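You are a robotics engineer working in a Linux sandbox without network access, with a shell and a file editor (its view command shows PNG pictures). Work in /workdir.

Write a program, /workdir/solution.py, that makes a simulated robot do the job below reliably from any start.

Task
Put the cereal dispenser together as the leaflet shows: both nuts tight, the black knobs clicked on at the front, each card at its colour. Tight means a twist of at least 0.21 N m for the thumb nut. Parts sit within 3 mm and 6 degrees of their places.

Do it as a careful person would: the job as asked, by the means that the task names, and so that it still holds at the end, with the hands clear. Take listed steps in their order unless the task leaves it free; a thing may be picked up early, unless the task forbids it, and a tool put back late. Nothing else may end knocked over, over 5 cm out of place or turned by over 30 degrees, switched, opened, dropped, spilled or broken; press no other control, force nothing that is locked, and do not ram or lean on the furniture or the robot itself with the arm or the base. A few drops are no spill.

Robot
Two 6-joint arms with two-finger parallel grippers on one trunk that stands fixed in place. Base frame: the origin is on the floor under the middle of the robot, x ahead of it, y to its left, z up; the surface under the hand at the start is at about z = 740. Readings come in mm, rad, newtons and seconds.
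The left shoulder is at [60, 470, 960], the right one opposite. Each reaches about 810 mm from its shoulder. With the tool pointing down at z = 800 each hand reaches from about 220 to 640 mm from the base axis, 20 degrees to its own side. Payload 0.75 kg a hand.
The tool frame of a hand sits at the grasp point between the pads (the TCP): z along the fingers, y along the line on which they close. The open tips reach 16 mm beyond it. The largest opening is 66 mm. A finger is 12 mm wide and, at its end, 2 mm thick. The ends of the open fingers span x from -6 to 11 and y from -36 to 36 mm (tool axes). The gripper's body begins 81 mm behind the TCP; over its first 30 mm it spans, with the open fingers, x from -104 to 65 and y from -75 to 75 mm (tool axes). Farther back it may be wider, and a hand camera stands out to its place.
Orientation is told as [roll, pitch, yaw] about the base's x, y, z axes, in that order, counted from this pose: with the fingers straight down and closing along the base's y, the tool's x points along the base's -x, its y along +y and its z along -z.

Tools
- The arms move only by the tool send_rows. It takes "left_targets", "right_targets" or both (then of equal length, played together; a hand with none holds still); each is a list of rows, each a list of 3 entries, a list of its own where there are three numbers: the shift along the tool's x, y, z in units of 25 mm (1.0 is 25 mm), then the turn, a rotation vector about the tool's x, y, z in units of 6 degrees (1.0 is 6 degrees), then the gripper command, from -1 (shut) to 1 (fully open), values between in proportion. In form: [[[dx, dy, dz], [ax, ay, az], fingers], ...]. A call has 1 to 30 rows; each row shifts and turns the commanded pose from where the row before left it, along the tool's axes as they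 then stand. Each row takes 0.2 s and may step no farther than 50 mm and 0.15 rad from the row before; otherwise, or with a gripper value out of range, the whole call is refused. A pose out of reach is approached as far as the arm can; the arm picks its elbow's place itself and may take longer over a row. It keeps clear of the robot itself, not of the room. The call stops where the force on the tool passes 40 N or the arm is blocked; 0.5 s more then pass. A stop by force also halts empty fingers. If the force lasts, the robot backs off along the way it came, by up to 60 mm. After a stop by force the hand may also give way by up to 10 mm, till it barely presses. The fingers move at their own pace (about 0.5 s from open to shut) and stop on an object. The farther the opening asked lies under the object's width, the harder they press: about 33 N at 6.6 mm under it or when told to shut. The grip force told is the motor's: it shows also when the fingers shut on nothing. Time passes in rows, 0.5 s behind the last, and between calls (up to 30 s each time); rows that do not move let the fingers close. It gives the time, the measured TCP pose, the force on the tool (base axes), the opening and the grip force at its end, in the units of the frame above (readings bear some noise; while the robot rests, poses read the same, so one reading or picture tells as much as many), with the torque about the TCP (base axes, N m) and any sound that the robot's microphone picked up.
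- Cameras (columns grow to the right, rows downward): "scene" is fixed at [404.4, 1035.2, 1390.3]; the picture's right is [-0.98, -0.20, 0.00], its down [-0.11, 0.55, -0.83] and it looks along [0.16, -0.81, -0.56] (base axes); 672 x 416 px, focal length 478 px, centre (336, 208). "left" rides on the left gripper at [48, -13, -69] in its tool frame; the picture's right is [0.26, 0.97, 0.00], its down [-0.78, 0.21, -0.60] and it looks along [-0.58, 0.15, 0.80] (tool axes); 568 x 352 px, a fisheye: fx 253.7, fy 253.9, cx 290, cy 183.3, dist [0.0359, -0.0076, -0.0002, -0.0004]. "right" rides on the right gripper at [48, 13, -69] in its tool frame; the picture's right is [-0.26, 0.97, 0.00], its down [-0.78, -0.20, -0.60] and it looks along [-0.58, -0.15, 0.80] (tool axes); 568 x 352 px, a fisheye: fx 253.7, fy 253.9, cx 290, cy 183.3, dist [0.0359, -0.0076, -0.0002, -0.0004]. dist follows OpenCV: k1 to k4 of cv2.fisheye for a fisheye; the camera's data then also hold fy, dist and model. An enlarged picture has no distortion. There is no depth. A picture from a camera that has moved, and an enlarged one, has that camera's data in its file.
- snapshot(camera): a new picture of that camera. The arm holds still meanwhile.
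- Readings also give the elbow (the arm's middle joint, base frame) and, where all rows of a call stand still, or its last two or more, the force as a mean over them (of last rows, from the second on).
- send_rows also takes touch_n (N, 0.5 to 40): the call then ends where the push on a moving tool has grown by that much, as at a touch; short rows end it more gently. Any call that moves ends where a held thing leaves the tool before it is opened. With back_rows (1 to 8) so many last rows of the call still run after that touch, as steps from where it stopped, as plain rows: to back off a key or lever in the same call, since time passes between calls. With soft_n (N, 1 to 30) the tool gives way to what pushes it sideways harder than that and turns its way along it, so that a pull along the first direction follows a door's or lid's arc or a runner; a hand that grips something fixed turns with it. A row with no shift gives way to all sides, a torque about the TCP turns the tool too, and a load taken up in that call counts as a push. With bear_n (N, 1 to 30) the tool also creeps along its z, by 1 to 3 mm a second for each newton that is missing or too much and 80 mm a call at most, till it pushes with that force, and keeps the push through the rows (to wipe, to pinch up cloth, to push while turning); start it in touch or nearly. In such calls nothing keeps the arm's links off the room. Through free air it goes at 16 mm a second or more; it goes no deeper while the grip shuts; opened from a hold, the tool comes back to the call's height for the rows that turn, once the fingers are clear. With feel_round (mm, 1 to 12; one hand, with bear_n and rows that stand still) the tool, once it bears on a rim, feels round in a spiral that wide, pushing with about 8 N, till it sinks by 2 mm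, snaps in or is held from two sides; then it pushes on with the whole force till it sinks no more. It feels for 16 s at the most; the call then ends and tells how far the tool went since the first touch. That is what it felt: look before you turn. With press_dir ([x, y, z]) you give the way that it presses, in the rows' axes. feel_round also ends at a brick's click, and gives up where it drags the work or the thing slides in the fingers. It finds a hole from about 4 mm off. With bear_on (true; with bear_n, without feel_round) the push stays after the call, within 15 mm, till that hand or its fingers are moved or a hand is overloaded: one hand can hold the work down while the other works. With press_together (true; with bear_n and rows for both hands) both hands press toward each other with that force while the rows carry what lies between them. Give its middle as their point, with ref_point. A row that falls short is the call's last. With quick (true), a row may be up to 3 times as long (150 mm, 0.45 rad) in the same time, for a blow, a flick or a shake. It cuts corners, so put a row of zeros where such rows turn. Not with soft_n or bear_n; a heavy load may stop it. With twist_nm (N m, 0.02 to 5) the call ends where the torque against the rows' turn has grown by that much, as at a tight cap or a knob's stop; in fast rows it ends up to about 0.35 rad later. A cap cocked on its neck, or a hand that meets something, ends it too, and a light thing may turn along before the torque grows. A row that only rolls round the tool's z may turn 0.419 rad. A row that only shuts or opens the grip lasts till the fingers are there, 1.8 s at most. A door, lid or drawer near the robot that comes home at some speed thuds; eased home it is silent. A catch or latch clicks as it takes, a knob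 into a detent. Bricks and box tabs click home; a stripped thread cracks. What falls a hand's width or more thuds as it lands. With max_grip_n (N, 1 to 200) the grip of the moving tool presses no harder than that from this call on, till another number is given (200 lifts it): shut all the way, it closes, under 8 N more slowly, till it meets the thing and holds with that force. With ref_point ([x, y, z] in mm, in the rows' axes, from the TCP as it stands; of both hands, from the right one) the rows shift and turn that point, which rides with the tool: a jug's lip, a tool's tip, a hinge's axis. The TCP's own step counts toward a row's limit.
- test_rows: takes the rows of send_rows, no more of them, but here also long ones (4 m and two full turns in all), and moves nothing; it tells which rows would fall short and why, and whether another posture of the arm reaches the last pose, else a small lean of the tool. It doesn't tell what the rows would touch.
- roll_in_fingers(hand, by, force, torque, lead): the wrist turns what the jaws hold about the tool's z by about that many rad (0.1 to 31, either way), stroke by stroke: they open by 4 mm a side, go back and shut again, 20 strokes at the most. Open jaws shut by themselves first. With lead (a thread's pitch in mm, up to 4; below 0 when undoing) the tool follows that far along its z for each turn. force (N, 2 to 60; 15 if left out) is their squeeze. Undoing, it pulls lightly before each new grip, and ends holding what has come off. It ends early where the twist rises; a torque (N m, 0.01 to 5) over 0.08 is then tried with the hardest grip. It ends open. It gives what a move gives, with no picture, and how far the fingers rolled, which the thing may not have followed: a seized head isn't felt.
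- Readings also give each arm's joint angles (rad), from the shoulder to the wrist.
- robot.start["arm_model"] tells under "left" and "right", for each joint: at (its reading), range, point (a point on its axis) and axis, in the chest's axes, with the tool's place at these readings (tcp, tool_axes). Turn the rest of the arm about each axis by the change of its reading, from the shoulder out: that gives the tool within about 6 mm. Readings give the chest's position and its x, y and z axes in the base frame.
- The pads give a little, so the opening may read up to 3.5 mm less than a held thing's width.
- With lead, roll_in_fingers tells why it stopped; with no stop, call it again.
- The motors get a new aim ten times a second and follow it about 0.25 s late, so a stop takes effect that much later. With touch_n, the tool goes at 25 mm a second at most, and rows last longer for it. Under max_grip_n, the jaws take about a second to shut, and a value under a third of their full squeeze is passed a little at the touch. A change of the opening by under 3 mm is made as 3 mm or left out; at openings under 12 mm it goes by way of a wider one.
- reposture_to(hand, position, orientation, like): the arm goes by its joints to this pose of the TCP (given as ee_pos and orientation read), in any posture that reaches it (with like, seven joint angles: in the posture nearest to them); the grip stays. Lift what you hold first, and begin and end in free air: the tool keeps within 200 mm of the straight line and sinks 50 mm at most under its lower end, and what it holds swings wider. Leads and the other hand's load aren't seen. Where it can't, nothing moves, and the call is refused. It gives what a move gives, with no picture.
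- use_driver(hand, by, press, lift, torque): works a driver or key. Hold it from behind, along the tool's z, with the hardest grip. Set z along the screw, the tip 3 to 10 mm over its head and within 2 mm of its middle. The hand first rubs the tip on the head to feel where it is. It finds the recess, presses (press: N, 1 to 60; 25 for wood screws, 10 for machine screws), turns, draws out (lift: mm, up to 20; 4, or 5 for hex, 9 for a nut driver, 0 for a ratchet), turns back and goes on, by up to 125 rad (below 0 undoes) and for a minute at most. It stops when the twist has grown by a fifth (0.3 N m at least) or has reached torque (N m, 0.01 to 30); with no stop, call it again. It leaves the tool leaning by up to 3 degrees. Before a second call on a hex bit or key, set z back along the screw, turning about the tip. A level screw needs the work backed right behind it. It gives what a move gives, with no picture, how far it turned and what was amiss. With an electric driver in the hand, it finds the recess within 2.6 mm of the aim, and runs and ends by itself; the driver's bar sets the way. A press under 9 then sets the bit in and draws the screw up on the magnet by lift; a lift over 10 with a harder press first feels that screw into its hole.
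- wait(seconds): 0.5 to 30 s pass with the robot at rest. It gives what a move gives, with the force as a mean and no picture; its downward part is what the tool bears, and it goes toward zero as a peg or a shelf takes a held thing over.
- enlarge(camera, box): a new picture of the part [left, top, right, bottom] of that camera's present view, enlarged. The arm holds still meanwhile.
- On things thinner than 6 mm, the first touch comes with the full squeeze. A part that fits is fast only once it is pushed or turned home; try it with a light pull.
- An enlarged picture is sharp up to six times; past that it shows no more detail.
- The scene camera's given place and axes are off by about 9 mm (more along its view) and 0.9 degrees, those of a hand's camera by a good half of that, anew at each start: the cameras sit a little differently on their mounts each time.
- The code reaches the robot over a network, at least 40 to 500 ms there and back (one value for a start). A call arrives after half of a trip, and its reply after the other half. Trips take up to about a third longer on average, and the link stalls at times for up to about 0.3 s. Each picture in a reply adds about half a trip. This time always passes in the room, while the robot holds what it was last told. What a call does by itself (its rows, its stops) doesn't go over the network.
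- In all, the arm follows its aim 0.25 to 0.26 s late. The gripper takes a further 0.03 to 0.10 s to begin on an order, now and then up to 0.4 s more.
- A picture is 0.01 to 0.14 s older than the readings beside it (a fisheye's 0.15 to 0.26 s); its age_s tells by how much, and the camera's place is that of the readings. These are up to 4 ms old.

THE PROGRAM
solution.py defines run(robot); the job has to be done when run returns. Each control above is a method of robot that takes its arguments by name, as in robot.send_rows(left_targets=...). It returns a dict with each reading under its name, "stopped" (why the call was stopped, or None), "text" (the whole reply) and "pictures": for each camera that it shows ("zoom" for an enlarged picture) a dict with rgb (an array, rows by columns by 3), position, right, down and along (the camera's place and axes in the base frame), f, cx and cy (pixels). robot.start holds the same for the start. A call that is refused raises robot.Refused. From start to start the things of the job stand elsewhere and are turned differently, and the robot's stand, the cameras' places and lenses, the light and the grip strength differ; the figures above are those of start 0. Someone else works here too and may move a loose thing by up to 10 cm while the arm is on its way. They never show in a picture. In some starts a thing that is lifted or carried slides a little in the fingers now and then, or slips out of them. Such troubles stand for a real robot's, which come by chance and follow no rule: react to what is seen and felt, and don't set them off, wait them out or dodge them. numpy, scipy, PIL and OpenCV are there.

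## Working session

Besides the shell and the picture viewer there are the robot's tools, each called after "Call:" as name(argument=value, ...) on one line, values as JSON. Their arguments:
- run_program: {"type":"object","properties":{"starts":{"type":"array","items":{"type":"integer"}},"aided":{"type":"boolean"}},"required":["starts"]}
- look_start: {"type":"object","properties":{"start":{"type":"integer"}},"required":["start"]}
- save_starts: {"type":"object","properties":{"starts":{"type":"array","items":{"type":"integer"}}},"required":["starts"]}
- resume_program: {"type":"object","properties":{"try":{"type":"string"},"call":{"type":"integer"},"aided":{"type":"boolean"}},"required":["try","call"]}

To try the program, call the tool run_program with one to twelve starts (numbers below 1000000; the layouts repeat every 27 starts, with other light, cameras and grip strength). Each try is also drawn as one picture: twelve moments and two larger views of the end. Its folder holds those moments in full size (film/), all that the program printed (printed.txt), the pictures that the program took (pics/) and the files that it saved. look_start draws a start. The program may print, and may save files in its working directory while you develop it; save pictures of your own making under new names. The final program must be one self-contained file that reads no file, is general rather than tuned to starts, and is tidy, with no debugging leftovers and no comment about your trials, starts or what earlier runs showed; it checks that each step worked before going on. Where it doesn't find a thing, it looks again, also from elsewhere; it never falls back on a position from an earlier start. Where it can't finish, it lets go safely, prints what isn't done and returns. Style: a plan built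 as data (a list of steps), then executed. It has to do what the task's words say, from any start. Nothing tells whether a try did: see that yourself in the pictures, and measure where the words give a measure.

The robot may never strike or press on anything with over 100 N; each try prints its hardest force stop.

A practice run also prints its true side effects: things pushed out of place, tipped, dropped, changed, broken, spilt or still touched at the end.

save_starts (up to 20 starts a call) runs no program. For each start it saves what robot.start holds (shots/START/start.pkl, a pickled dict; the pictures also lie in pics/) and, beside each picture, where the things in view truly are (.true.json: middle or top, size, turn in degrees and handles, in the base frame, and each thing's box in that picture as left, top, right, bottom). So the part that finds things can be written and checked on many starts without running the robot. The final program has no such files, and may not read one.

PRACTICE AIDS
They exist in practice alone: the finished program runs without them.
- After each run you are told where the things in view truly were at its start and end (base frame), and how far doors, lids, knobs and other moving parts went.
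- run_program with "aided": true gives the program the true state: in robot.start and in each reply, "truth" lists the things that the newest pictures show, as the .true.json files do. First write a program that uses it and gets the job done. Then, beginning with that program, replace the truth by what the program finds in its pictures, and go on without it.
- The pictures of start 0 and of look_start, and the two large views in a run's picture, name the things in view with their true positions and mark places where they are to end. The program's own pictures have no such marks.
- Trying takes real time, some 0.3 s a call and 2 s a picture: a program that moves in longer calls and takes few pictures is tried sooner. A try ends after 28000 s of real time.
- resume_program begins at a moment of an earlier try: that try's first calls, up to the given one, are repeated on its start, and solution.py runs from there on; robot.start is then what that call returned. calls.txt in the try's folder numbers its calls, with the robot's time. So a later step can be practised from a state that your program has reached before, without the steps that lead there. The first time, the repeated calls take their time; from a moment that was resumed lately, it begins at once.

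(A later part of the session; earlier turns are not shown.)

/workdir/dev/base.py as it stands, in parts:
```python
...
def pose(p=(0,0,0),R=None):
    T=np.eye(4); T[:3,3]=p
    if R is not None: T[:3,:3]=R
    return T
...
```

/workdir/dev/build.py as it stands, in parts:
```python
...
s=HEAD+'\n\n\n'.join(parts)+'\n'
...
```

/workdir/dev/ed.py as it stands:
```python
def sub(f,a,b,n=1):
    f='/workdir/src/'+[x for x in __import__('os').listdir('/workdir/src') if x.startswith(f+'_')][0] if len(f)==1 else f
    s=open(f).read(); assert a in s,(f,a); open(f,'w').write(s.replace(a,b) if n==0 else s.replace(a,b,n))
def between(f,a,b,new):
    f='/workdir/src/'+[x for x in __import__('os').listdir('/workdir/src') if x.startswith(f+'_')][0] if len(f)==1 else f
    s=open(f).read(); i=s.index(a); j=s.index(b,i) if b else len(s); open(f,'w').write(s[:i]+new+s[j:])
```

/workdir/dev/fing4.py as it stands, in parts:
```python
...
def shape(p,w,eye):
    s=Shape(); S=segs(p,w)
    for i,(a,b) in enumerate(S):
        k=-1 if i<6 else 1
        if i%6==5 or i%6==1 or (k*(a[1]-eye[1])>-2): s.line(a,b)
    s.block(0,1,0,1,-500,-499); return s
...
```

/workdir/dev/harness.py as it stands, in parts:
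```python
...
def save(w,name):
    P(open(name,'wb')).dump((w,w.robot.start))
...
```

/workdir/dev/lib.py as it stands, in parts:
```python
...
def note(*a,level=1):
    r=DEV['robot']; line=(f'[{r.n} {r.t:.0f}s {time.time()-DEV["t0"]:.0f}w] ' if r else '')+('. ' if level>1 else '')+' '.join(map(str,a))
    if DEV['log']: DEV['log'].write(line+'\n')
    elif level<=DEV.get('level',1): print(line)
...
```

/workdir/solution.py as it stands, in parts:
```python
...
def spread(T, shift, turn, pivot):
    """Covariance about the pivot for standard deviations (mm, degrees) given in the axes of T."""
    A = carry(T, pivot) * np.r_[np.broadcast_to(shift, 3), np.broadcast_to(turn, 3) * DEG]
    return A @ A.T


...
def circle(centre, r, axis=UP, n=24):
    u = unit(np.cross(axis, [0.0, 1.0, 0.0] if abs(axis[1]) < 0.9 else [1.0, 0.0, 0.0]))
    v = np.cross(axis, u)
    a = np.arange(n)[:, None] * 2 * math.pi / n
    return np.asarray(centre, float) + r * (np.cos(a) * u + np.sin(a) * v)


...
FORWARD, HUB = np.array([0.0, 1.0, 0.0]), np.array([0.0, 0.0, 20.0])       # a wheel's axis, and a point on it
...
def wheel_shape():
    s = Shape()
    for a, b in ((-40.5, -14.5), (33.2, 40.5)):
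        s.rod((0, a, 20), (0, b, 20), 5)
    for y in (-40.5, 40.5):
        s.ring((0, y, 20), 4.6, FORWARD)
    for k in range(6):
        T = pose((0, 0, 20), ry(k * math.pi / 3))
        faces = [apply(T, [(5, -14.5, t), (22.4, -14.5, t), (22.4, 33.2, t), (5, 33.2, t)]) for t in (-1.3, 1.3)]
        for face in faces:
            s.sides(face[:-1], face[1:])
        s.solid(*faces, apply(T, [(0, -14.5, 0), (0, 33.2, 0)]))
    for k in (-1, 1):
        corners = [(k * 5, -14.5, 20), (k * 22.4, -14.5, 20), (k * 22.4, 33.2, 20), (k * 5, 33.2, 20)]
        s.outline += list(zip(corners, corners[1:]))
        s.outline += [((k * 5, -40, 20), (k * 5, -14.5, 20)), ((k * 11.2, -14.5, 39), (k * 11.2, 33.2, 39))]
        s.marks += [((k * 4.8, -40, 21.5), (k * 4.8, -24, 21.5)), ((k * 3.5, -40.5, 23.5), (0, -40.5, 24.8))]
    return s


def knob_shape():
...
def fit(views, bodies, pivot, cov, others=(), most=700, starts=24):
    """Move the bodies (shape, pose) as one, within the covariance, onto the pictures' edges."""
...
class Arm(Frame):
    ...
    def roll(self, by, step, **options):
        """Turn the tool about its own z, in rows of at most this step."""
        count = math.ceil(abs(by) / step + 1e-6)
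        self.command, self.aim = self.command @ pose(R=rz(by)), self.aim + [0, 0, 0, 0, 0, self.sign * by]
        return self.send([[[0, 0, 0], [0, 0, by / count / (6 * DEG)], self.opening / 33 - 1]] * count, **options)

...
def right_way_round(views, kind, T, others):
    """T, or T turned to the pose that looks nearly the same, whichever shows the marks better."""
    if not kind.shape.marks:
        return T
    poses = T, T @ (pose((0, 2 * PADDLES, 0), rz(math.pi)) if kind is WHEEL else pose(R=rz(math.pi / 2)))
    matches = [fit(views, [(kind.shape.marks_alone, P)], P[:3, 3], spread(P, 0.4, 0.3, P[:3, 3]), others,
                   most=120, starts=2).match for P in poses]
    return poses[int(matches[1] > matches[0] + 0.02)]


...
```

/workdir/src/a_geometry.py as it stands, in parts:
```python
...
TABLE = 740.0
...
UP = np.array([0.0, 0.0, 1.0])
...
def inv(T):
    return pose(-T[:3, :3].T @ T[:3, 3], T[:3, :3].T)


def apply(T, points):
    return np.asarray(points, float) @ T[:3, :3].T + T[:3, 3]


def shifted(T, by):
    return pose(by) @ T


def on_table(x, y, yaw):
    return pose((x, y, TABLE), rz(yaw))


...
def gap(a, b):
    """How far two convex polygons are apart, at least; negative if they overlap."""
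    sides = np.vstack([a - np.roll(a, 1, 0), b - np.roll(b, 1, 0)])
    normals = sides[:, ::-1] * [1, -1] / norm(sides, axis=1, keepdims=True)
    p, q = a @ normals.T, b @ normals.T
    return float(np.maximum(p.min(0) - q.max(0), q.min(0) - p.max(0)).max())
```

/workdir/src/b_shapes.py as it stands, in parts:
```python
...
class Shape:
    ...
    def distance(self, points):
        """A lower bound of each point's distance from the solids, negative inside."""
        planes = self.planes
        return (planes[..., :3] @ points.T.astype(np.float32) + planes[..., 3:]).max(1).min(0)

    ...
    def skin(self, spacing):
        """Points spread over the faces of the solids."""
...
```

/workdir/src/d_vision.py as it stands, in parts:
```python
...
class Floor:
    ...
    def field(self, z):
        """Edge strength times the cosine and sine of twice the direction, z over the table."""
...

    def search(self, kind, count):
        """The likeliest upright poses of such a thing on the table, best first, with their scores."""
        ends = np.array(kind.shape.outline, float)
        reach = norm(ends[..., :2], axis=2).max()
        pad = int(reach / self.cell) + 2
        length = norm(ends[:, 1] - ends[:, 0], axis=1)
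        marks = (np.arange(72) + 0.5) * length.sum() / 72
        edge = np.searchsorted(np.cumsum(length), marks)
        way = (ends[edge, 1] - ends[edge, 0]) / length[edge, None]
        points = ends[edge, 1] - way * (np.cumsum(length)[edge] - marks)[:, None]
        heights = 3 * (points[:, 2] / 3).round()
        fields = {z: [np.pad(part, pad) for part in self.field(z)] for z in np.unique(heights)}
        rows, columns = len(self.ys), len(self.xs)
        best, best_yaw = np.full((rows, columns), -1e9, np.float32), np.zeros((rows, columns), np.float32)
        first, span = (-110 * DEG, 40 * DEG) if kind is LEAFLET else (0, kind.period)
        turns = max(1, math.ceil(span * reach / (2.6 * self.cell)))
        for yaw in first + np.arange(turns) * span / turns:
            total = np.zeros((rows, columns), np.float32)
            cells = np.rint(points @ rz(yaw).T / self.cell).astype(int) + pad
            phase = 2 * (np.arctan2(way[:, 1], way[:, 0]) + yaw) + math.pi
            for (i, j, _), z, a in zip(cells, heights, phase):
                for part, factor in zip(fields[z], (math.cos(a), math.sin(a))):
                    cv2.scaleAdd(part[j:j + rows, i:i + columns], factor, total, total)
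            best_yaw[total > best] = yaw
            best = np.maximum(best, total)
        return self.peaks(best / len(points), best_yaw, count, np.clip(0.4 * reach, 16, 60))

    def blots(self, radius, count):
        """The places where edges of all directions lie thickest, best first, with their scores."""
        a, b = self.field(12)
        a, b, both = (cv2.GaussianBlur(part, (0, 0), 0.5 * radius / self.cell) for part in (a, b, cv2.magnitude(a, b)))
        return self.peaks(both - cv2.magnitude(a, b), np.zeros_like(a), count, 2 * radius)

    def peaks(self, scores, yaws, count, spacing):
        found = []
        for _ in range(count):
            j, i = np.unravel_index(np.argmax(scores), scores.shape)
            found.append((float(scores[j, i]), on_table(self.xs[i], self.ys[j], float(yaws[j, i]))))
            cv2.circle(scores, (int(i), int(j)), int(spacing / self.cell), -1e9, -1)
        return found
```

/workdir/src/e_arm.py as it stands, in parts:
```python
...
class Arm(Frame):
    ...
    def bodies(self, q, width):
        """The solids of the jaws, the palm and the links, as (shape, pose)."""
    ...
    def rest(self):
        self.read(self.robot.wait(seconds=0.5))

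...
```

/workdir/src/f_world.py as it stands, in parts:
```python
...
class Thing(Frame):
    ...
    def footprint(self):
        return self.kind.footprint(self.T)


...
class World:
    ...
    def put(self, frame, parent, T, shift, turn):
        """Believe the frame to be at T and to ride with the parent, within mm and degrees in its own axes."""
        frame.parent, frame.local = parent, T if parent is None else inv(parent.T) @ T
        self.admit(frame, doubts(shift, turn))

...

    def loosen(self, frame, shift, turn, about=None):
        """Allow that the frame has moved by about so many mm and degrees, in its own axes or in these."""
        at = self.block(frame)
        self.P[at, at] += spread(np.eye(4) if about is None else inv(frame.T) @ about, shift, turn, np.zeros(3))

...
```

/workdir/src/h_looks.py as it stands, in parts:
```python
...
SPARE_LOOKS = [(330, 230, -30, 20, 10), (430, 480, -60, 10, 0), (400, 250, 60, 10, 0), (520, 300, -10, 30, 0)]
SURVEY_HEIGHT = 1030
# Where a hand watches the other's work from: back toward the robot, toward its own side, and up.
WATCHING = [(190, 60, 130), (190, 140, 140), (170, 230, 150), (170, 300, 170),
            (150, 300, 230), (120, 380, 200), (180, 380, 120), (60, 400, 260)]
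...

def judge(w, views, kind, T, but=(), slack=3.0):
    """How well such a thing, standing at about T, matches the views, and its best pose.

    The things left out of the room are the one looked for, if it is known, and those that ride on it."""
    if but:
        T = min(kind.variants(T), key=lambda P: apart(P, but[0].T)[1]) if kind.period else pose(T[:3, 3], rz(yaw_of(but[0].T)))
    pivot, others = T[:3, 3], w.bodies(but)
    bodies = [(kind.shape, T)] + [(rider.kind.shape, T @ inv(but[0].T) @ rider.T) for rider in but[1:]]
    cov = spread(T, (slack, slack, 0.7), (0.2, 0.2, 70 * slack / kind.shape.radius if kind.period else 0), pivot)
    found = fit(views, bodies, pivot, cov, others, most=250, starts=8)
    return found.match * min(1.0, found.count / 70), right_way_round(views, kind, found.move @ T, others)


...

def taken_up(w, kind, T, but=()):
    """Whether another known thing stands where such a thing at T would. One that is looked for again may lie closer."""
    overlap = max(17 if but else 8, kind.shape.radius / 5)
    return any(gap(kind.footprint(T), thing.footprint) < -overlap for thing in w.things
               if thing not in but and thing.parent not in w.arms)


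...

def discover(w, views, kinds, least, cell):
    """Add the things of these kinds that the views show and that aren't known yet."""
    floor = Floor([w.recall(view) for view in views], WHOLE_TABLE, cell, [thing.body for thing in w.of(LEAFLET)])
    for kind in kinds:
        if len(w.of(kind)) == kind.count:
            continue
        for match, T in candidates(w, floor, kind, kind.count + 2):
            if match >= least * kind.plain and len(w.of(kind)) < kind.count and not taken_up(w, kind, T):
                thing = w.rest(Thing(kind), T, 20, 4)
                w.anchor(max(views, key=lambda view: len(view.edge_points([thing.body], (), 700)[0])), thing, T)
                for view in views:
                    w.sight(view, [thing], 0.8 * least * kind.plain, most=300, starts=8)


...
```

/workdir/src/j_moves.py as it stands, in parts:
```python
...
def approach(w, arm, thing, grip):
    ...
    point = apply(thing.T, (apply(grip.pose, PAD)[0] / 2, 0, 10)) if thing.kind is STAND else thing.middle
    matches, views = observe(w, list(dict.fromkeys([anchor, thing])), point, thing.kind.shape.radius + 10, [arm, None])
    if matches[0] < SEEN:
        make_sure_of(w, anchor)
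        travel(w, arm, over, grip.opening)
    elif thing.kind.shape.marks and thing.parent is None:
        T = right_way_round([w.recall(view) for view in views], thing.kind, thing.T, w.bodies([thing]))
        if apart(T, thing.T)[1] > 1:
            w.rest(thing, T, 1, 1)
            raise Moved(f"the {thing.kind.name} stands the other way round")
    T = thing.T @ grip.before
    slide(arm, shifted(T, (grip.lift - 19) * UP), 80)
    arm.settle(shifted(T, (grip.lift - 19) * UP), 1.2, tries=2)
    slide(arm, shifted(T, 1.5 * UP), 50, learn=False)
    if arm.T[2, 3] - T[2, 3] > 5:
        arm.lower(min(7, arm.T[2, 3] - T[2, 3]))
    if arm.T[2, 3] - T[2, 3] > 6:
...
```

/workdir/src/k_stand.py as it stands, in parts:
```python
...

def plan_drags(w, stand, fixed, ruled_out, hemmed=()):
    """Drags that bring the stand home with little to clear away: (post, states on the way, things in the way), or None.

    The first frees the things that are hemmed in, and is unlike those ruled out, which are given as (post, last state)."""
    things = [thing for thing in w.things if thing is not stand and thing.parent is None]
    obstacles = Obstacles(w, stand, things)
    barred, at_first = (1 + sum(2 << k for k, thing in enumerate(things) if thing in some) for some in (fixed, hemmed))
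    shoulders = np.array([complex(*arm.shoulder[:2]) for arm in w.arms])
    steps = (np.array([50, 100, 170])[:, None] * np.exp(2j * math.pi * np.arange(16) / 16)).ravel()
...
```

```bash
cd /workdir && cp solution.py dev/solution_051.py && cat dev/ed.py && cd dev && python3 - <<'E'
from ed import *
sub('h','''    matches = [fit(views, [(kind.shape.marks_alone, P)], P[:3, 3], spread(P, 0.4, 0.3, P[:3, 3]), others,
                   most=120, starts=2).match for P in poses]
    note("way round", kind.name, np.round(matches, 2), level=2)  #dbg
    return poses[int(matches[1] > matches[0] + 0.02)]''','''    fits = [fit(views, [(kind.shape.marks_alone, P)], P[:3, 3], spread(P, 0.4, 0.3, P[:3, 3]), others, most=120, starts=2)
            for P in poses]
    shown = [(found.match - 0.22) * found.count for found in fits]      # hidden marks count neither for nor against
    note("way round", kind.name, np.round(shown, 1), level=2)  #dbg
    return poses[int(shown[1] > shown[0] + 1)]''')
sub('c','''        s.marks += [((k * 4.8, -40, 21.5), (k * 4.8, -24, 21.5)), ((k * 3.5, -40.5, 23.5), (0, -40.5, 24.8))]
''','''        s.marks += [((k * 4.8, -40, 21.5), (k * 4.8, -24, 21.5)), ((k * 3.5, -40.5, 23.5), (0, -40.5, 24.8))]
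    stub = circle((0, 40.5, 20), 4.6, FORWARD)
    s.marks += list(zip(stub, np.roll(stub, -1, 0)))
''')
E
cd .. && python3 - <<'E'
from PIL import Image, ImageDraw
import glob,os
def key(f): return int(os.path.basename(f).split('_')[0])
fs=sorted(glob.glob('runs/052_start108/pics/*.png'),key=key)[-30:]
W=Image.new('RGB',(330*6,240*5))
for i,f in enumerate(fs):
    im=Image.open(f).convert('RGB'); im.thumbnail((330,240)); ImageDraw.Draw(im).text((5,5),os.path.basename(f),fill=(255,0,0))
    W.paste(im,((i%6)*330,(i//6)*240))
W.save('/tmp/w.png')
E
```

```text
def sub(f,a,b,n=1):
    f='/workdir/src/'+[x for x in __import__('os').listdir('/workdir/src') if x.startswith(f+'_')][0] if len(f)==1 else f
    s=open(f).read(); assert a in s,(f,a); open(f,'w').write(s.replace(a,b) if n==0 else s.replace(a,b,n))
def between(f,a,b,new):
    f='/workdir/src/'+[x for x in __import__('os').listdir('/workdir/src') if x.startswith(f+'_')][0] if len(f)==1 else f
    s=open(f).read(); i=s.index(a); j=s.index(b,i) if b else len(s); open(f,'w').write(s[:i]+new+s[j:])
```

View /tmp/w.png

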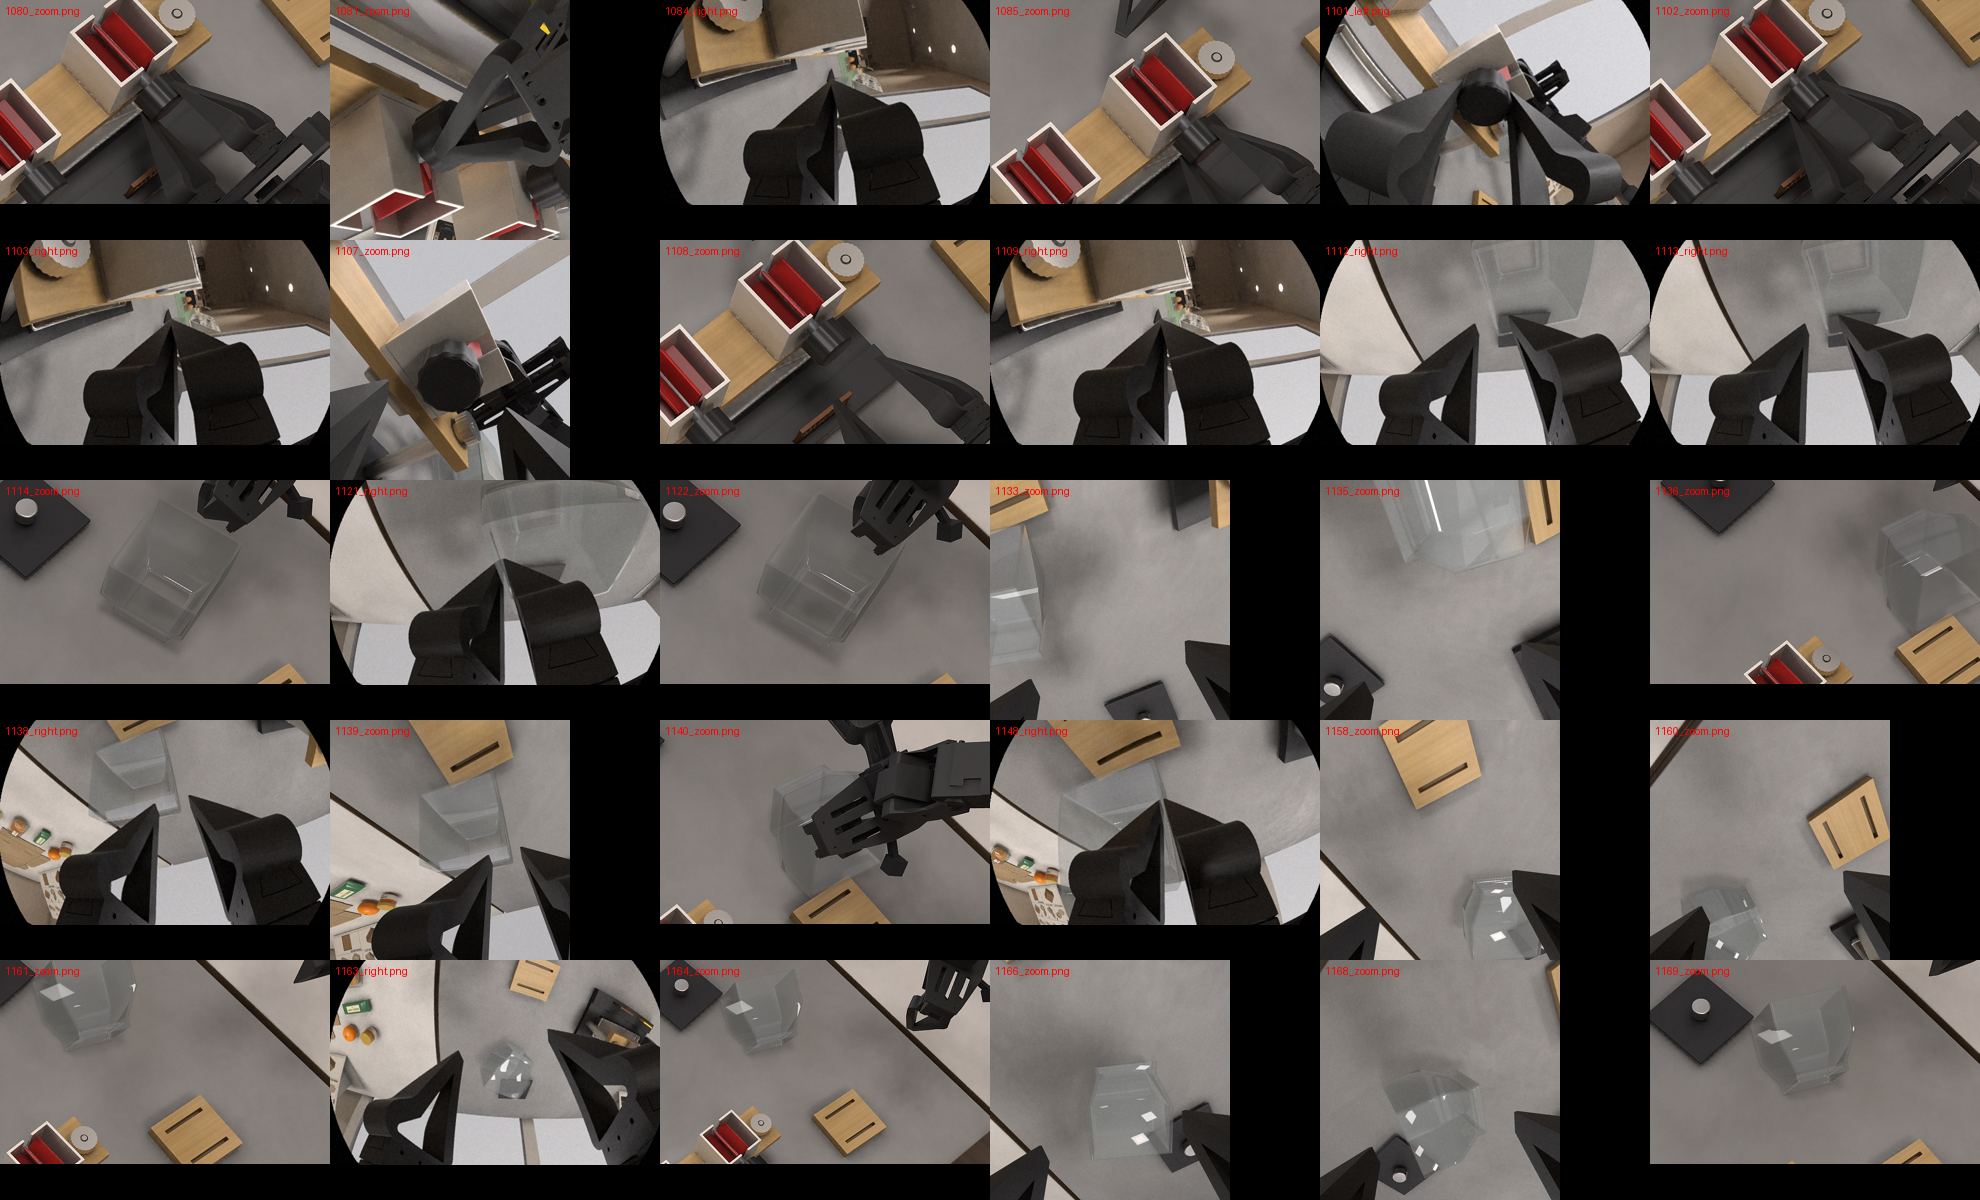

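```bash
cd /workdir && for d in runs/0[3-5]*; do l=$(grep -h "left the tool\|slipped out" $d/printed.txt 2>/dev/null | sed 's/the \(left\|right\) arm stopped: stopped in//; s/(.* hand): the held thing left the tool.*//' | tr '\n' ';'); [ -n "$l" ] && echo "${d#runs/} $l $(grep -c 'Not done' $d/printed.txt) $(grep -h FAILED $d/log.txt 2>/dev/null)"; done; python3 - <<'E'
from PIL import Image, ImageDraw
import glob,os
def key(f): return int(os.path.basename(f).split('_')[0])
fs=sorted(glob.glob('runs/052_start117/pics/*.png'),key=key)
print(len(fs))
fs=fs[-40:-22]
W=Image.new('RGB',(330*6,240*3))
for i,f in enumerate(fs):
    im=Image.open(f).convert('RGB'); im.thumbnail((330,240)); ImageDraw.Draw(im).text((5,5),os.path.basename(f),fill=(255,0,0))
    W.paste(im,((i%6)*330,(i//6)*240))
W.save('/tmp/w.png')
E
```

```text
031_start23 stand within reach:  row 6 ; 0 
034_start37 stand within reach:  row 6 ;second lid on its hopper:  row 7 ; 0 
036_start58 stand within reach:  row 5 ; 0 
037_start66 first thumb nut on its stud:  row 4 ; 0 
037_start68 stand within reach:  row 5 ; 0 
037_start70 bridge on the posts:  row 10 ; 0 
037_start83 second thumb nut on its stud:  row 6 ; 0 [547 890s 865w] FAILED 8 second thumb nut on its stud
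043_start83 second thumb nut on its stud:  row 6 ; 0 
044_start72 first lid on its hopper:  row 8 ; 0 
044_start80 stand within reach:  row 6 ;second thumb nut on its stud:  row 6 ;second thumb nut on its stud:  row 7 ;second thumb nut on its stud: the nut has slipped out; 0 [627 985s 1108w] FAILED 8 second thumb nut on its stud
044_start81 first thumb nut on its stud:  row 5 ; 0 
045_start80 second thumb nut on its stud:  row 6 ; 0 [477 743s 620w] FAILED 8 second thumb nut on its stud
051_start105 crumb pan in its recess:  row 7 ; 0 
051_start97 first lid on its hopper:  row 6 ; 0 
052_start108 first hopper on its chute:  row 7 ;first hopper on its chute:  row 8 ; 1 
052_start117 second thumb nut on its stud:  row 10 ; 1 
572
```

View /tmp/w.png

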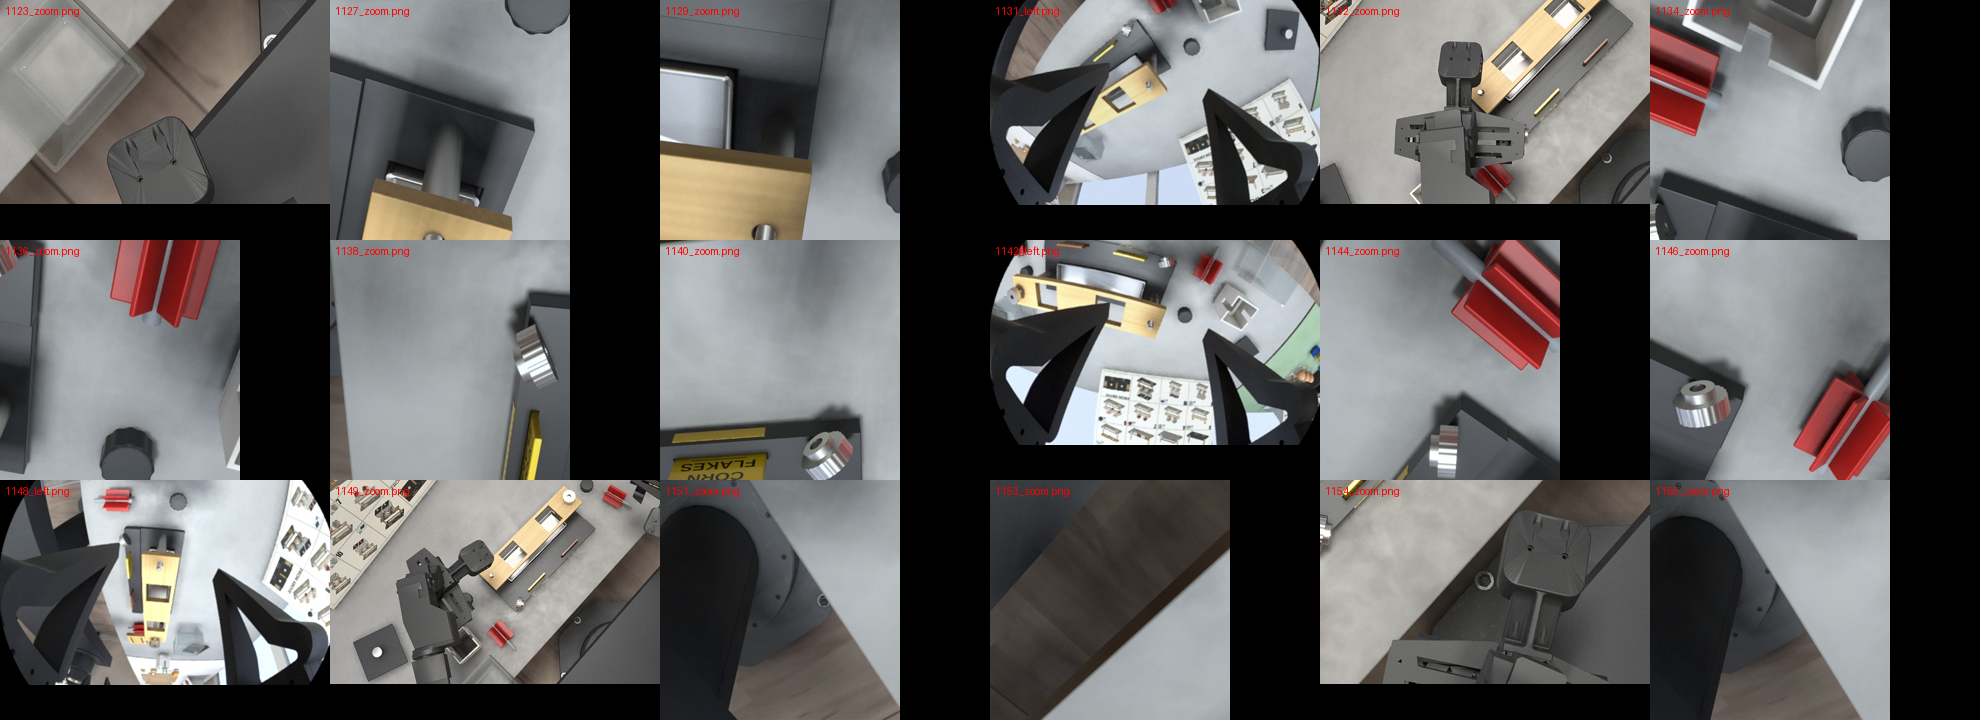

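```bash
cd /workdir && cat src/g_room.py; cat dev/droptest.py; grep -n "def on_table" -A4 src/a_geometry.py; grep -n "def gap" -A12 src/a_geometry.py
```

```text
# ------------------------------------------------------------------------------------------------
# Clearance and travel. The room is a map of heights, so the way straight up from a clear pose is clear.
# ------------------------------------------------------------------------------------------------

LEEWAY = 55.0       # what the arms keep between them
TALLEST = 98.0      # of the loose things, any of which may have been moved unseen


class Trouble(Exception):
    """A step went wrong in a way that trying it again may mend."""


class Grid:
    """Square cells over all of the table."""
    CORNER, EXTENT = np.array([0.0, -900.0]), np.array([1080.0, 1800.0])

    def __init__(self, cell):
        self.cell, self.size = cell, np.rint(self.EXTENT / cell).astype(int)

    def cells(self, points):
        return np.clip(np.rint((points[..., :2] - self.CORNER) / self.cell).astype(np.int32), 0, self.size - 1)

    def read(self, image, points):
        cells = self.cells(points)
        return image[..., cells[..., 0], cells[..., 1]]

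    def paint(self, image, points, value):
        """Fill the points' convex hull."""
        return cv2.fillConvexPoly(image, cv2.convexHull(self.cells(points)[:, ::-1].astype(np.int32)), value)


class Room:
    GRID = Grid(3.0)

    def __init__(self, w, arm, touched=(), gone=(), alone=False):
        """The room as this arm finds it, or would without the other. Its fingers may meet the touched things."""
        self.arm, self.other = arm, []
        other = w.other(arm)
        if not alone:
            self.expect(other, other.q)
        gone = [*gone, arm.held, other.held]
        self.loose = cv2.dilate(self.heights(w.bodies(gone)), cv2.getStructuringElement(cv2.MORPH_ELLIPSE, (9, 9)))
        self.tight = cv2.dilate(self.heights(w.bodies([*gone, *touched])), np.ones((3, 3), np.uint8))

    def expect(self, other, q):
        """Also keep clear of the other arm at these joint readings."""
        self.other += other.bodies(q, other.width)
        if other.held:
            self.other.append((other.held.kind.shape, other.tool(q) @ other.held.local))

    def heights(self, bodies):
        top = np.full(self.GRID.size, TABLE, np.float32)
        for hull in sorted((apply(T, h) for shape, T in bodies for h in shape.hulls), key=lambda h: h[:, 2].max()):
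            self.GRID.paint(top, hull, float(hull[:, 2].max()))
        top[:61] = TABLE + 95       # the robot's own stand, and the arm's foot on it
        return self.GRID.paint(top, circle(self.arm.shoulder, 90), TABLE + 170)

    def above(self, heights, points):
        return float((points[:, 2] - self.GRID.read(heights, points)).min())

    def points(self, q, width):
        """Points on the fingers, on the palm and forearm, and on the load."""
        jaws, palm, _, _, forearm = self.arm.bodies(q, width)
        held = self.arm.held
        return (apply(jaws[1], jaws[0].skin(7)), np.vstack([apply(T, shape.skin(22)) for shape, T in (palm, forearm)]),
                apply(jaws[1] @ held.local, held.kind.shape.skin(14)) if held else np.zeros((0, 3)))

    def leeway(self, q, width):
        """How far the arm is from the other one, at least; up to 100."""
        fingers, rest, load = self.points(q, width)
        points = np.vstack([fingers[::4], rest, load])
        distances = [100.0]
        for shape, T in self.other:
            near = points[norm(points - apply(T, shape.middle), axis=1) < shape.radius + 100]
            distances += [float(shape.distance(apply(inv(T), near)).min())] if len(near) else []
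        return min(distances)

    def clear(self, q, width, travelling=False):
        """Whether the arm is clear of the things; when travelling, well clear, with its load."""
        fingers, rest, load = self.points(q, width)
        if travelling:
            points = np.vstack([rest, fingers[::2], load])
            return points[:, 2].min() >= TABLE + TALLEST + 10 and self.above(self.loose, points) >= 16
        return self.above(self.tight, fingers) >= 0.5 and self.above(self.loose, rest) >= 4

    def passable(self, a, b, width, leeway):
        count = 2 + int(np.abs((b - a) * [1, 1, 1, 0.5, 0.5, 0.35]).max() / 0.035)
        path = [a + (b - a) * k / (count - 1) for k in sorted(range(count), key=lambda k: (k % 4 != 2, k))]
        return all(self.clear(q, width, True) and self.leeway(q, width) >= leeway for q in path)


def rising(arm, q, height):
    """Joint readings on the way up from q; where the arm can't go straight up, the hand draws back too."""
    path, T = [q], arm.tool(q)
    inward = unit((arm.shoulder - T[:3, 3]) * [1, 1, 0])
    for _ in range(round(height / 15)):
        for back in (0, 5, 12, 25):
            step = arm.solve(shifted(T, 15 * UP + back * inward), SPARE * (len(path) > 4))
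            if step is not None and np.abs(step - path[-1]).max() < 0.5:
                break
        else:
            step = path[-1] - [0, 0.03, 0, 0, 0, 0]
        path.append(step)
        T = arm.tool(step)
    return path


def route(w, arm, goal, width, leeway=LEEWAY):
    """A clear way for the arm to the goal's joint readings: up, across and down."""
    room = Room(w, arm)
    if room.leeway(goal, width) < leeway:
        return None
    leeway = min(leeway, room.leeway(arm.q, width)) - 4
    ends = [rising(arm, q, 330) for q in (arm.q, goal)]
    lowest = [next((k for k, q in enumerate(path) if room.clear(q, width, True)), None) for path in ends]
    if None in lowest:
        return None
    home = arm.solve(parked(arm))
    for extra, detour in itertools.product((0, 2, 4, 7, 10, 14, 19), (False, True)):
        up, down = (path[:max(k, min(k + extra, extra + 2)) + 1] for path, k in zip(ends, lowest))
        across = [up[-1], down[-1]]
        if detour:
            if extra < 7:
                continue
            across[1:1] = [np.r_[q[0], home[1:3], q[3:]] for q in across]
        if (all(room.passable(a, b, width, leeway) for a, b in zip(across, across[1:]))
                and all(room.leeway(q, width) >= leeway for q in up + down)):
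            return up[1:] + across[1:-1] + down[::-1]
    return None


def parked(arm):
    return pose((300, arm.shoulder[1], 1050), aimed(0))


def move(arm, path, speed, **how):
    """Follow the path, and raise Trouble if the robot stops short."""
    if path is None:
        raise Trouble("a pose is out of reach")
    stopped = arm.follow(path, speed, **how)
    if stopped:
        raise Trouble(f"the {arm.side} arm stopped: {stopped}")


def travel(w, arm, T, opening=None, leeway=LEEWAY):
    """Take the tool to T over all things, sending the other arm out of the way if need be."""
    goal = arm.solve(T)
    if goal is None:
        raise Trouble("a pose is out of reach")
    if np.abs(goal - arm.q).max() < 0.02 and opening in (None, arm.opening):
        return
    width = max(arm.width, opening or 0)
    if arm.lost:
        room, path = Room(w, arm), rising(arm, arm.q, 330)
        free = next((k for k, q in enumerate(path) if room.clear(q, width, True)), 4)
        move(arm, path[1:free + 3], 100, learn=False)
        arm.restate()
    path = route(w, arm, goal, width, leeway)
    other = w.other(arm)
    if path is None and apart(other.T, parked(other))[0] > 30 and apart(T, parked(arm))[0] > 1:
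        travel(w, other, parked(other))
        path = route(w, arm, goal, width, leeway)
    if path is None:
        raise Trouble("no clear way was found")
    if opening is not None and opening != arm.opening and len(path) > 5 and arm.T[2, 3] < TABLE + 290:
        move(arm, path[:4], 200, learn=False)
        path = path[4:]
    move(arm, path, 220 if arm.held else 300, opening=opening)


def make_room(w, arm, path):
    """Send the other arm away if it is near where this one is to go."""
    room, other = Room(w, arm), w.other(arm)
    if any(room.leeway(q, WIDE) < LEEWAY for q in path if q is not None):
        travel(w, other, parked(other))


def slide(arm, T, speed=60.0, **how):
    """Take the tool straight to T."""
    move(arm, arm.line(arm.q, T), speed, **how)


def gazing(arm, eye, point):
    """The tool's pose at which its camera is at the eye and has the point in the clear."""
    ray = np.asarray(point, float) - eye
    R = aimed(math.atan2(ray[1], ray[0]) + 8 * DEG * arm.sign, angle_between(ray, -UP) - 17 * DEG)
    return pose(eye - R @ arm.camera.local[:3, 3], R)
import sys
sys.path.insert(0,'/workdir/dev')
from harness import *
NM={'nut':'thumb nut','knob':'wheel knob','chute':'cereal chute','hopper':'cereal hopper'}
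def tr(w,arm,kind,p,tag):
    snap(w,arm); T=list(w.robot.truth); snap(w); T+=w.robot.truth
    t=min((t for t in T if t['name']==NM[kind.name]),key=lambda t:norm(np.array(t['centre'][:2])-p),default=None)
    note(tag,kind.name,t and (t['tilt'],t['foot_top_z'],(np.array(t['centre'][:2])-p).round(),t['centre'],t['yaw']))
def run(robot):
    w=state(robot,37,0); rng=np.random.default_rng(w.robot.n)
    for kind in (NUT,KNOB,CHUTE,HOPPER):
      for thing in w.of(kind):
            try:
                ways=holds(w,thing); way=way_aside(w,thing,ways)
                if not way: continue
                _,arm,grip,spot,_=way
                take(w,arm,thing,grip)
                for _ in range(300):
                    a=rng.uniform(*{NUT:(70,125),KNOB:(70,125),CHUTE:(45,70),HOPPER:(50,70)}[kind])*DEG
                    P=pose(spot.T[:3,3]+[0,0,kind.shape.radius+rng.uniform(10,70)],rz(rng.uniform(0,7))@rx(a)@rz(rng.uniform(0,7)))@pose(-kind.shape.middle)
                    q=arm.solve(P@inv(thing.local),SPARE)
                    if q is not None and Room(w,arm).clear(q,66) and strain(arm,[P@inv(thing.local)])<1.5: break
                travel(w,arm,P@inv(thing.local)); p=thing.middle[:2]
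                arm.grip(66); arm.rest(2); tr(w,arm,kind,p,'DROP'); arm.width=0
                raise Trouble('dropped')
            except Trouble as e:
                for k in range(3):
                    try: recover(w,e); break
                    except Trouble as e2: note('TROUBLE',e2); e=e2
                else: w.things.remove(thing)
                tr(w,arm,kind,thing.T[:2,3],'AFTER')
67:def on_table(x, y, yaw):
68-    return pose((x, y, TABLE), rz(yaw))
69-
70-
71-def yaw_of(T):
127:def gap(a, b):
128-    """How far two convex polygons are apart, at least; negative if they overlap."""
129-    sides = np.vstack([a - np.roll(a, 1, 0), b - np.roll(b, 1, 0)])
130-    normals = sides[:, ::-1] * [1, -1] / norm(sides, axis=1, keepdims=True)
131-    p, q = a @ normals.T, b @ normals.T
132-    return float(np.maximum(p.min(0) - q.max(0), q.min(0) - p.max(0)).max())
```

```bash
cd /workdir/dev && python3 - <<'E'
from ed import *
sub('a','''def yaw_of(T):''','''def is_raised(T):
    return T[2, 3] > TABLE + 3


def yaw_of(T):''')
sub('d','''    def search(self, kind, count):
        """The likeliest upright poses of such a thing on the table, best first, with their scores."""''','''    def search(self, kind, count, level=0):
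        """The likeliest upright poses of such a thing at this height over the table, best first, with their scores."""''')
sub('d','heights = 3 * (points[:, 2] / 3).round()','heights = level + 3 * (points[:, 2] / 3).round()')
sub('d','count, np.clip(0.4 * reach, 16, 60))','count, np.clip(0.4 * reach, 16, 60), level)')
sub('d','def blots(self, radius, count):','def blots(self, radius, count, level):')
sub('d','self.field(12)','self.field(level + 12)')
sub('d','count, 2 * radius)','count, 2 * radius, level)')
sub('d','def peaks(self, scores, yaws, count, spacing):','def peaks(self, scores, yaws, count, spacing, level):')
sub('d','on_table(self.xs[i], self.ys[j], float(yaws[j, i]))))','shifted(on_table(self.xs[i], self.ys[j], float(yaws[j, i])), level * UP)))')
sub('f','''    def loosen(self, frame''','''    def lodge(self, thing, T, shift, turn):
        """Believe the thing to lie at T, where it was seen: on the table, or raised by other things."""
        self.rest(thing, T, shift, turn)
        if is_raised(T):
            self.put(thing, None, T, shift, turn)

    def loosen(self, frame''')
sub('j','w.rest(thing, T, 1, 1)','w.lodge(thing, T, 1, 1)')
sub('h','''SURVEY_HEIGHT = 1030
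''','''SURVEY_HEIGHT = 1030
LEVELS = 0, 15      # a thing falls onto the table, or onto something flat that is about this high
''')
sub('h','''def judge(w, views''','''def resting_play(T, shift, turn):
    """The covariance of a resting thing's pose. One that lies on another thing may also lean."""
    rise, lean = (shift, 1.5 * shift) if is_raised(T) else (0.8, 0.3)
    return spread(T, (shift, shift, rise), (lean, lean, turn), T[:3, 3])


def judge(w, views''')
sub('h','''    cov = spread(T, (slack, slack, 0.7), (0.2, 0.2, 70 * slack / kind.shape.radius if kind.period else 0), pivot)
''','''    cov = resting_play(T, slack, 70 * slack / kind.shape.radius if kind.period else 0)
''')
between('h','def taken_up(','def discover(','''def ruled_out(w, kind, T, but=()):
    """Whether such a thing can't rest at T: another stands there, or it is off the table and none bears it."""
    if is_raised(T):
        points = apply(T, kind.shape.skin(7))
        return abs(min(shape.distance(apply(inv(P), points)).min() for shape, P in w.bodies(but))) > 6
    overlap = max(17 if but else 8, kind.shape.radius / 5)      # one that is looked for again may lie closer
    return any(gap(kind.footprint(T), thing.footprint) < -overlap for thing in w.things
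               if thing not in but and thing.parent not in w.arms)


def candidates(w, floor, kind, count, but=(), level=0):
    """Likely poses of such a thing where no other stands, as (match, pose), best first."""
    found = []
    for score, T in floor.search(kind, count + 3, level):
        if len(found) < count and not ruled_out(w, kind, T, but):
            match, T = judge(w, floor.views, kind, T, but, 1.5 * floor.cell)
            found.append((match + score, match, T if level else on_table(*T[:2, 3], yaw_of(T))))
    found.sort(key=lambda c: -c[0])
    note("candidates", kind.name, level, *[f"{c[0] - c[1]:.2f}/{c[1]:.2f}@{c[2][:2, 3].round()}" for c in found], level=2)  #dbg
    return [c[1:] for c in found]


''')
sub('h','taken_up','ruled_out',0)
E
grep -n "taken_up\|ruled_out" ../src/*.py | cut -c1-150; grep -n "def follow" -A42 ../src/e_arm.py; grep -n "def send" -A28 ../src/e_arm.py
```

```text
../src/h_looks.py:96:def ruled_out(w, kind, T, but=()):
../src/h_looks.py:110:        if len(found) < count and not ruled_out(w, kind, T, but):
../src/h_looks.py:125:            if match >= least * kind.plain and len(w.of(kind)) < kind.count and not ruled_out(w, kind, T):
../src/h_looks.py:136:        if not ruled_out(w, LEAFLET, T):
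../src/h_looks.py:362:        for T in [T for _, _, T in rough if not ruled_out(w, kind, T, [thing])][-4:]:
../src/h_looks.py:406:            blots = [T[:3, 3] + 10 * UP for _, T in floor.blots(radius, 12) if not ruled_out(w, NUT, T, [thing])]
../src/h_looks.py:407:            note("blots", *[f"{s:.3f}@{T[:2, 3].round()}" for s, T in floor.blots(radius, 12) if not ruled_out(w, NUT, T, [thing
../src/k_stand.py:55:def plan_drags(w, stand, fixed, ruled_out, hemmed=()):
../src/k_stand.py:77:            for post, state in ruled_out if depth == 0 else ():
../src/k_stand.py:156:    fixed, stuck, ruled_out = w.of(LEAFLET) + w.of(RACK), [], []
../src/k_stand.py:161:        drags = plan_drags(w, stand, fixed + stuck, ruled_out) or plan_drags(w, stand, fixed, ruled_out, stuck)
../src/k_stand.py:174:            stuck, ruled_out = [thing for thing in stuck if not can_take(w, thing)], []
../src/k_stand.py:176:            ruled_out.append((k, states[-1]))
240:    def follow(self, path, speed=220.0, opening=None, learn=True, start=None, **options):
241-        """Move through these joint readings. Tells why the robot stopped short, or None."""
242-        start = last = self.q if start is None else start
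243-        self.goal, aims = path[-1], []
244-        for q in self.paced(np.array([start, *path]), speed):
245-            moves = np.abs(q - last) > 0.0009
246-            self.way = np.where(moves, np.sign(q - last), self.way)
247-            last = np.where(moves, q, last)
248-            aims.append(q + self.lead(q, self.way))
249-        stopped = self.send(self.rows(aims + aims[-1:] * 2, self.opening if opening is None else opening), **options)
250-        if learn and not stopped:
251-            miss = np.clip(path[-1] - self.q, -0.02, 0.02)
252-            far = np.abs(self.q - start).max() > 0.12
253-            for row, way in enumerate((-1, 1)):
254-                self.edges[row] += miss * np.where(self.way == way, 0.5, 0.45 if far else 0.2)
255-        return stopped
256-
257-    def settle(self, T, tolerance=1.0, point=(0, 0, 16), tries=5):
258-        """Correct the last move till the point (tool axes) is where it would be with the tool at T."""
259-        q = self.solve(T)
260-        for left in range(tries, -1, -1):
261-            now = self.T
262-            miss = apply(now, point) - apply(T, point)
263-            miss = max(norm(miss[:2]), abs(miss[2]) / 2.5, 60 * apart(now, T)[1])
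264-            if miss < tolerance or not left or q is None or self.follow([q], 60):
265-                return
266-
267-    def jog(self, steps, learn=True):
268-        """Turn some joints by these steps in one row, while friction holds the others."""
269-        self.goal, self.way = self.q + steps, np.sign(steps)
270-        stopped = self.send(self.rows([self.goal + self.lead(self.goal, self.way)] * 3, self.opening))
271-        if learn and not stopped:
272-            self.edges += np.clip(self.goal - self.q, -0.01, 0.01) * np.where(self.way == [[1], [-1]], 0.15, 0.35)
273-        return stopped
274-
275-    def lower(self, by, learn=False):
276-        """Lower the hand by its shoulder joint alone, which keeps it on a known arc."""
277-        return self.jog(np.eye(6)[1] * by / norm((self.T[:3, 3] - self.shoulder)[:2]), learn)
278-
279-    def poise(self, T, point, radius, tolerance=0.45, tries=6):
280-        """Trim the joints till lowering by a few mm would take the point (tool axes) to where it is at T."""
281-        weights = np.array([1, 1, 1, 30, 30, radius])
282-        choices = [np.array(c) for c in itertools.product((0, 1), (1,), *[(0, 1)] * 4)]
217:    def send(self, rows, **options):
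218-        for first in range(0, len(rows), 30):
219-            reply = self.read(self.robot.send_rows(**{f"{self.side}_targets": rows[first:first + 30]}, **options))
220-            stopped = reply["stopped"] or ("out of reach" in reply["text"] and "a row fell short")
221-            if stopped:
222-                self.lose_aim()
223-                return stopped
224-        return None
225-
226-    def paced(self, path, speed):
227-        """The path in rows of 0.2 s at this speed (mm/s), with a gentle start and end."""
228-        fine = np.vstack([np.linspace(a, b, 2 + int(np.abs(b - a).max() / 0.05))[1:] for a, b in zip(path, path[1:])])
229-        fine = np.vstack([path[:1], fine])
230-        poses = [self.links(q)[0] for q in fine]
231-        steps = [max(length, 330 * turn) + 1e-9 for length, turn in map(apart, poses, poses[1:])]
232-        along = np.r_[0, np.cumsum(np.maximum(steps, 220 * np.abs(np.diff(fine, axis=0)).max(1)))]
233-        marks, left, step = [], along[-1], min(3.0, speed / 5)
234-        while left > 0:
235-            marks.append(left)
236-            left -= min(step, max(12.0, left / 2))
237-            step = min(2.2 * step, speed / 5)
238-        return [np.array([np.interp(m, along, joint) for joint in fine.T]) for m in marks[::-1]]
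239-
240-    def follow(self, path, speed=220.0, opening=None, learn=True, start=None, **options):
241-        """Move through these joint readings. Tells why the robot stopped short, or None."""
242-        start = last = self.q if start is None else start
243-        self.goal, aims = path[-1], []
244-        for q in self.paced(np.array([start, *path]), speed):
245-            moves = np.abs(q - last) > 0.0009
```

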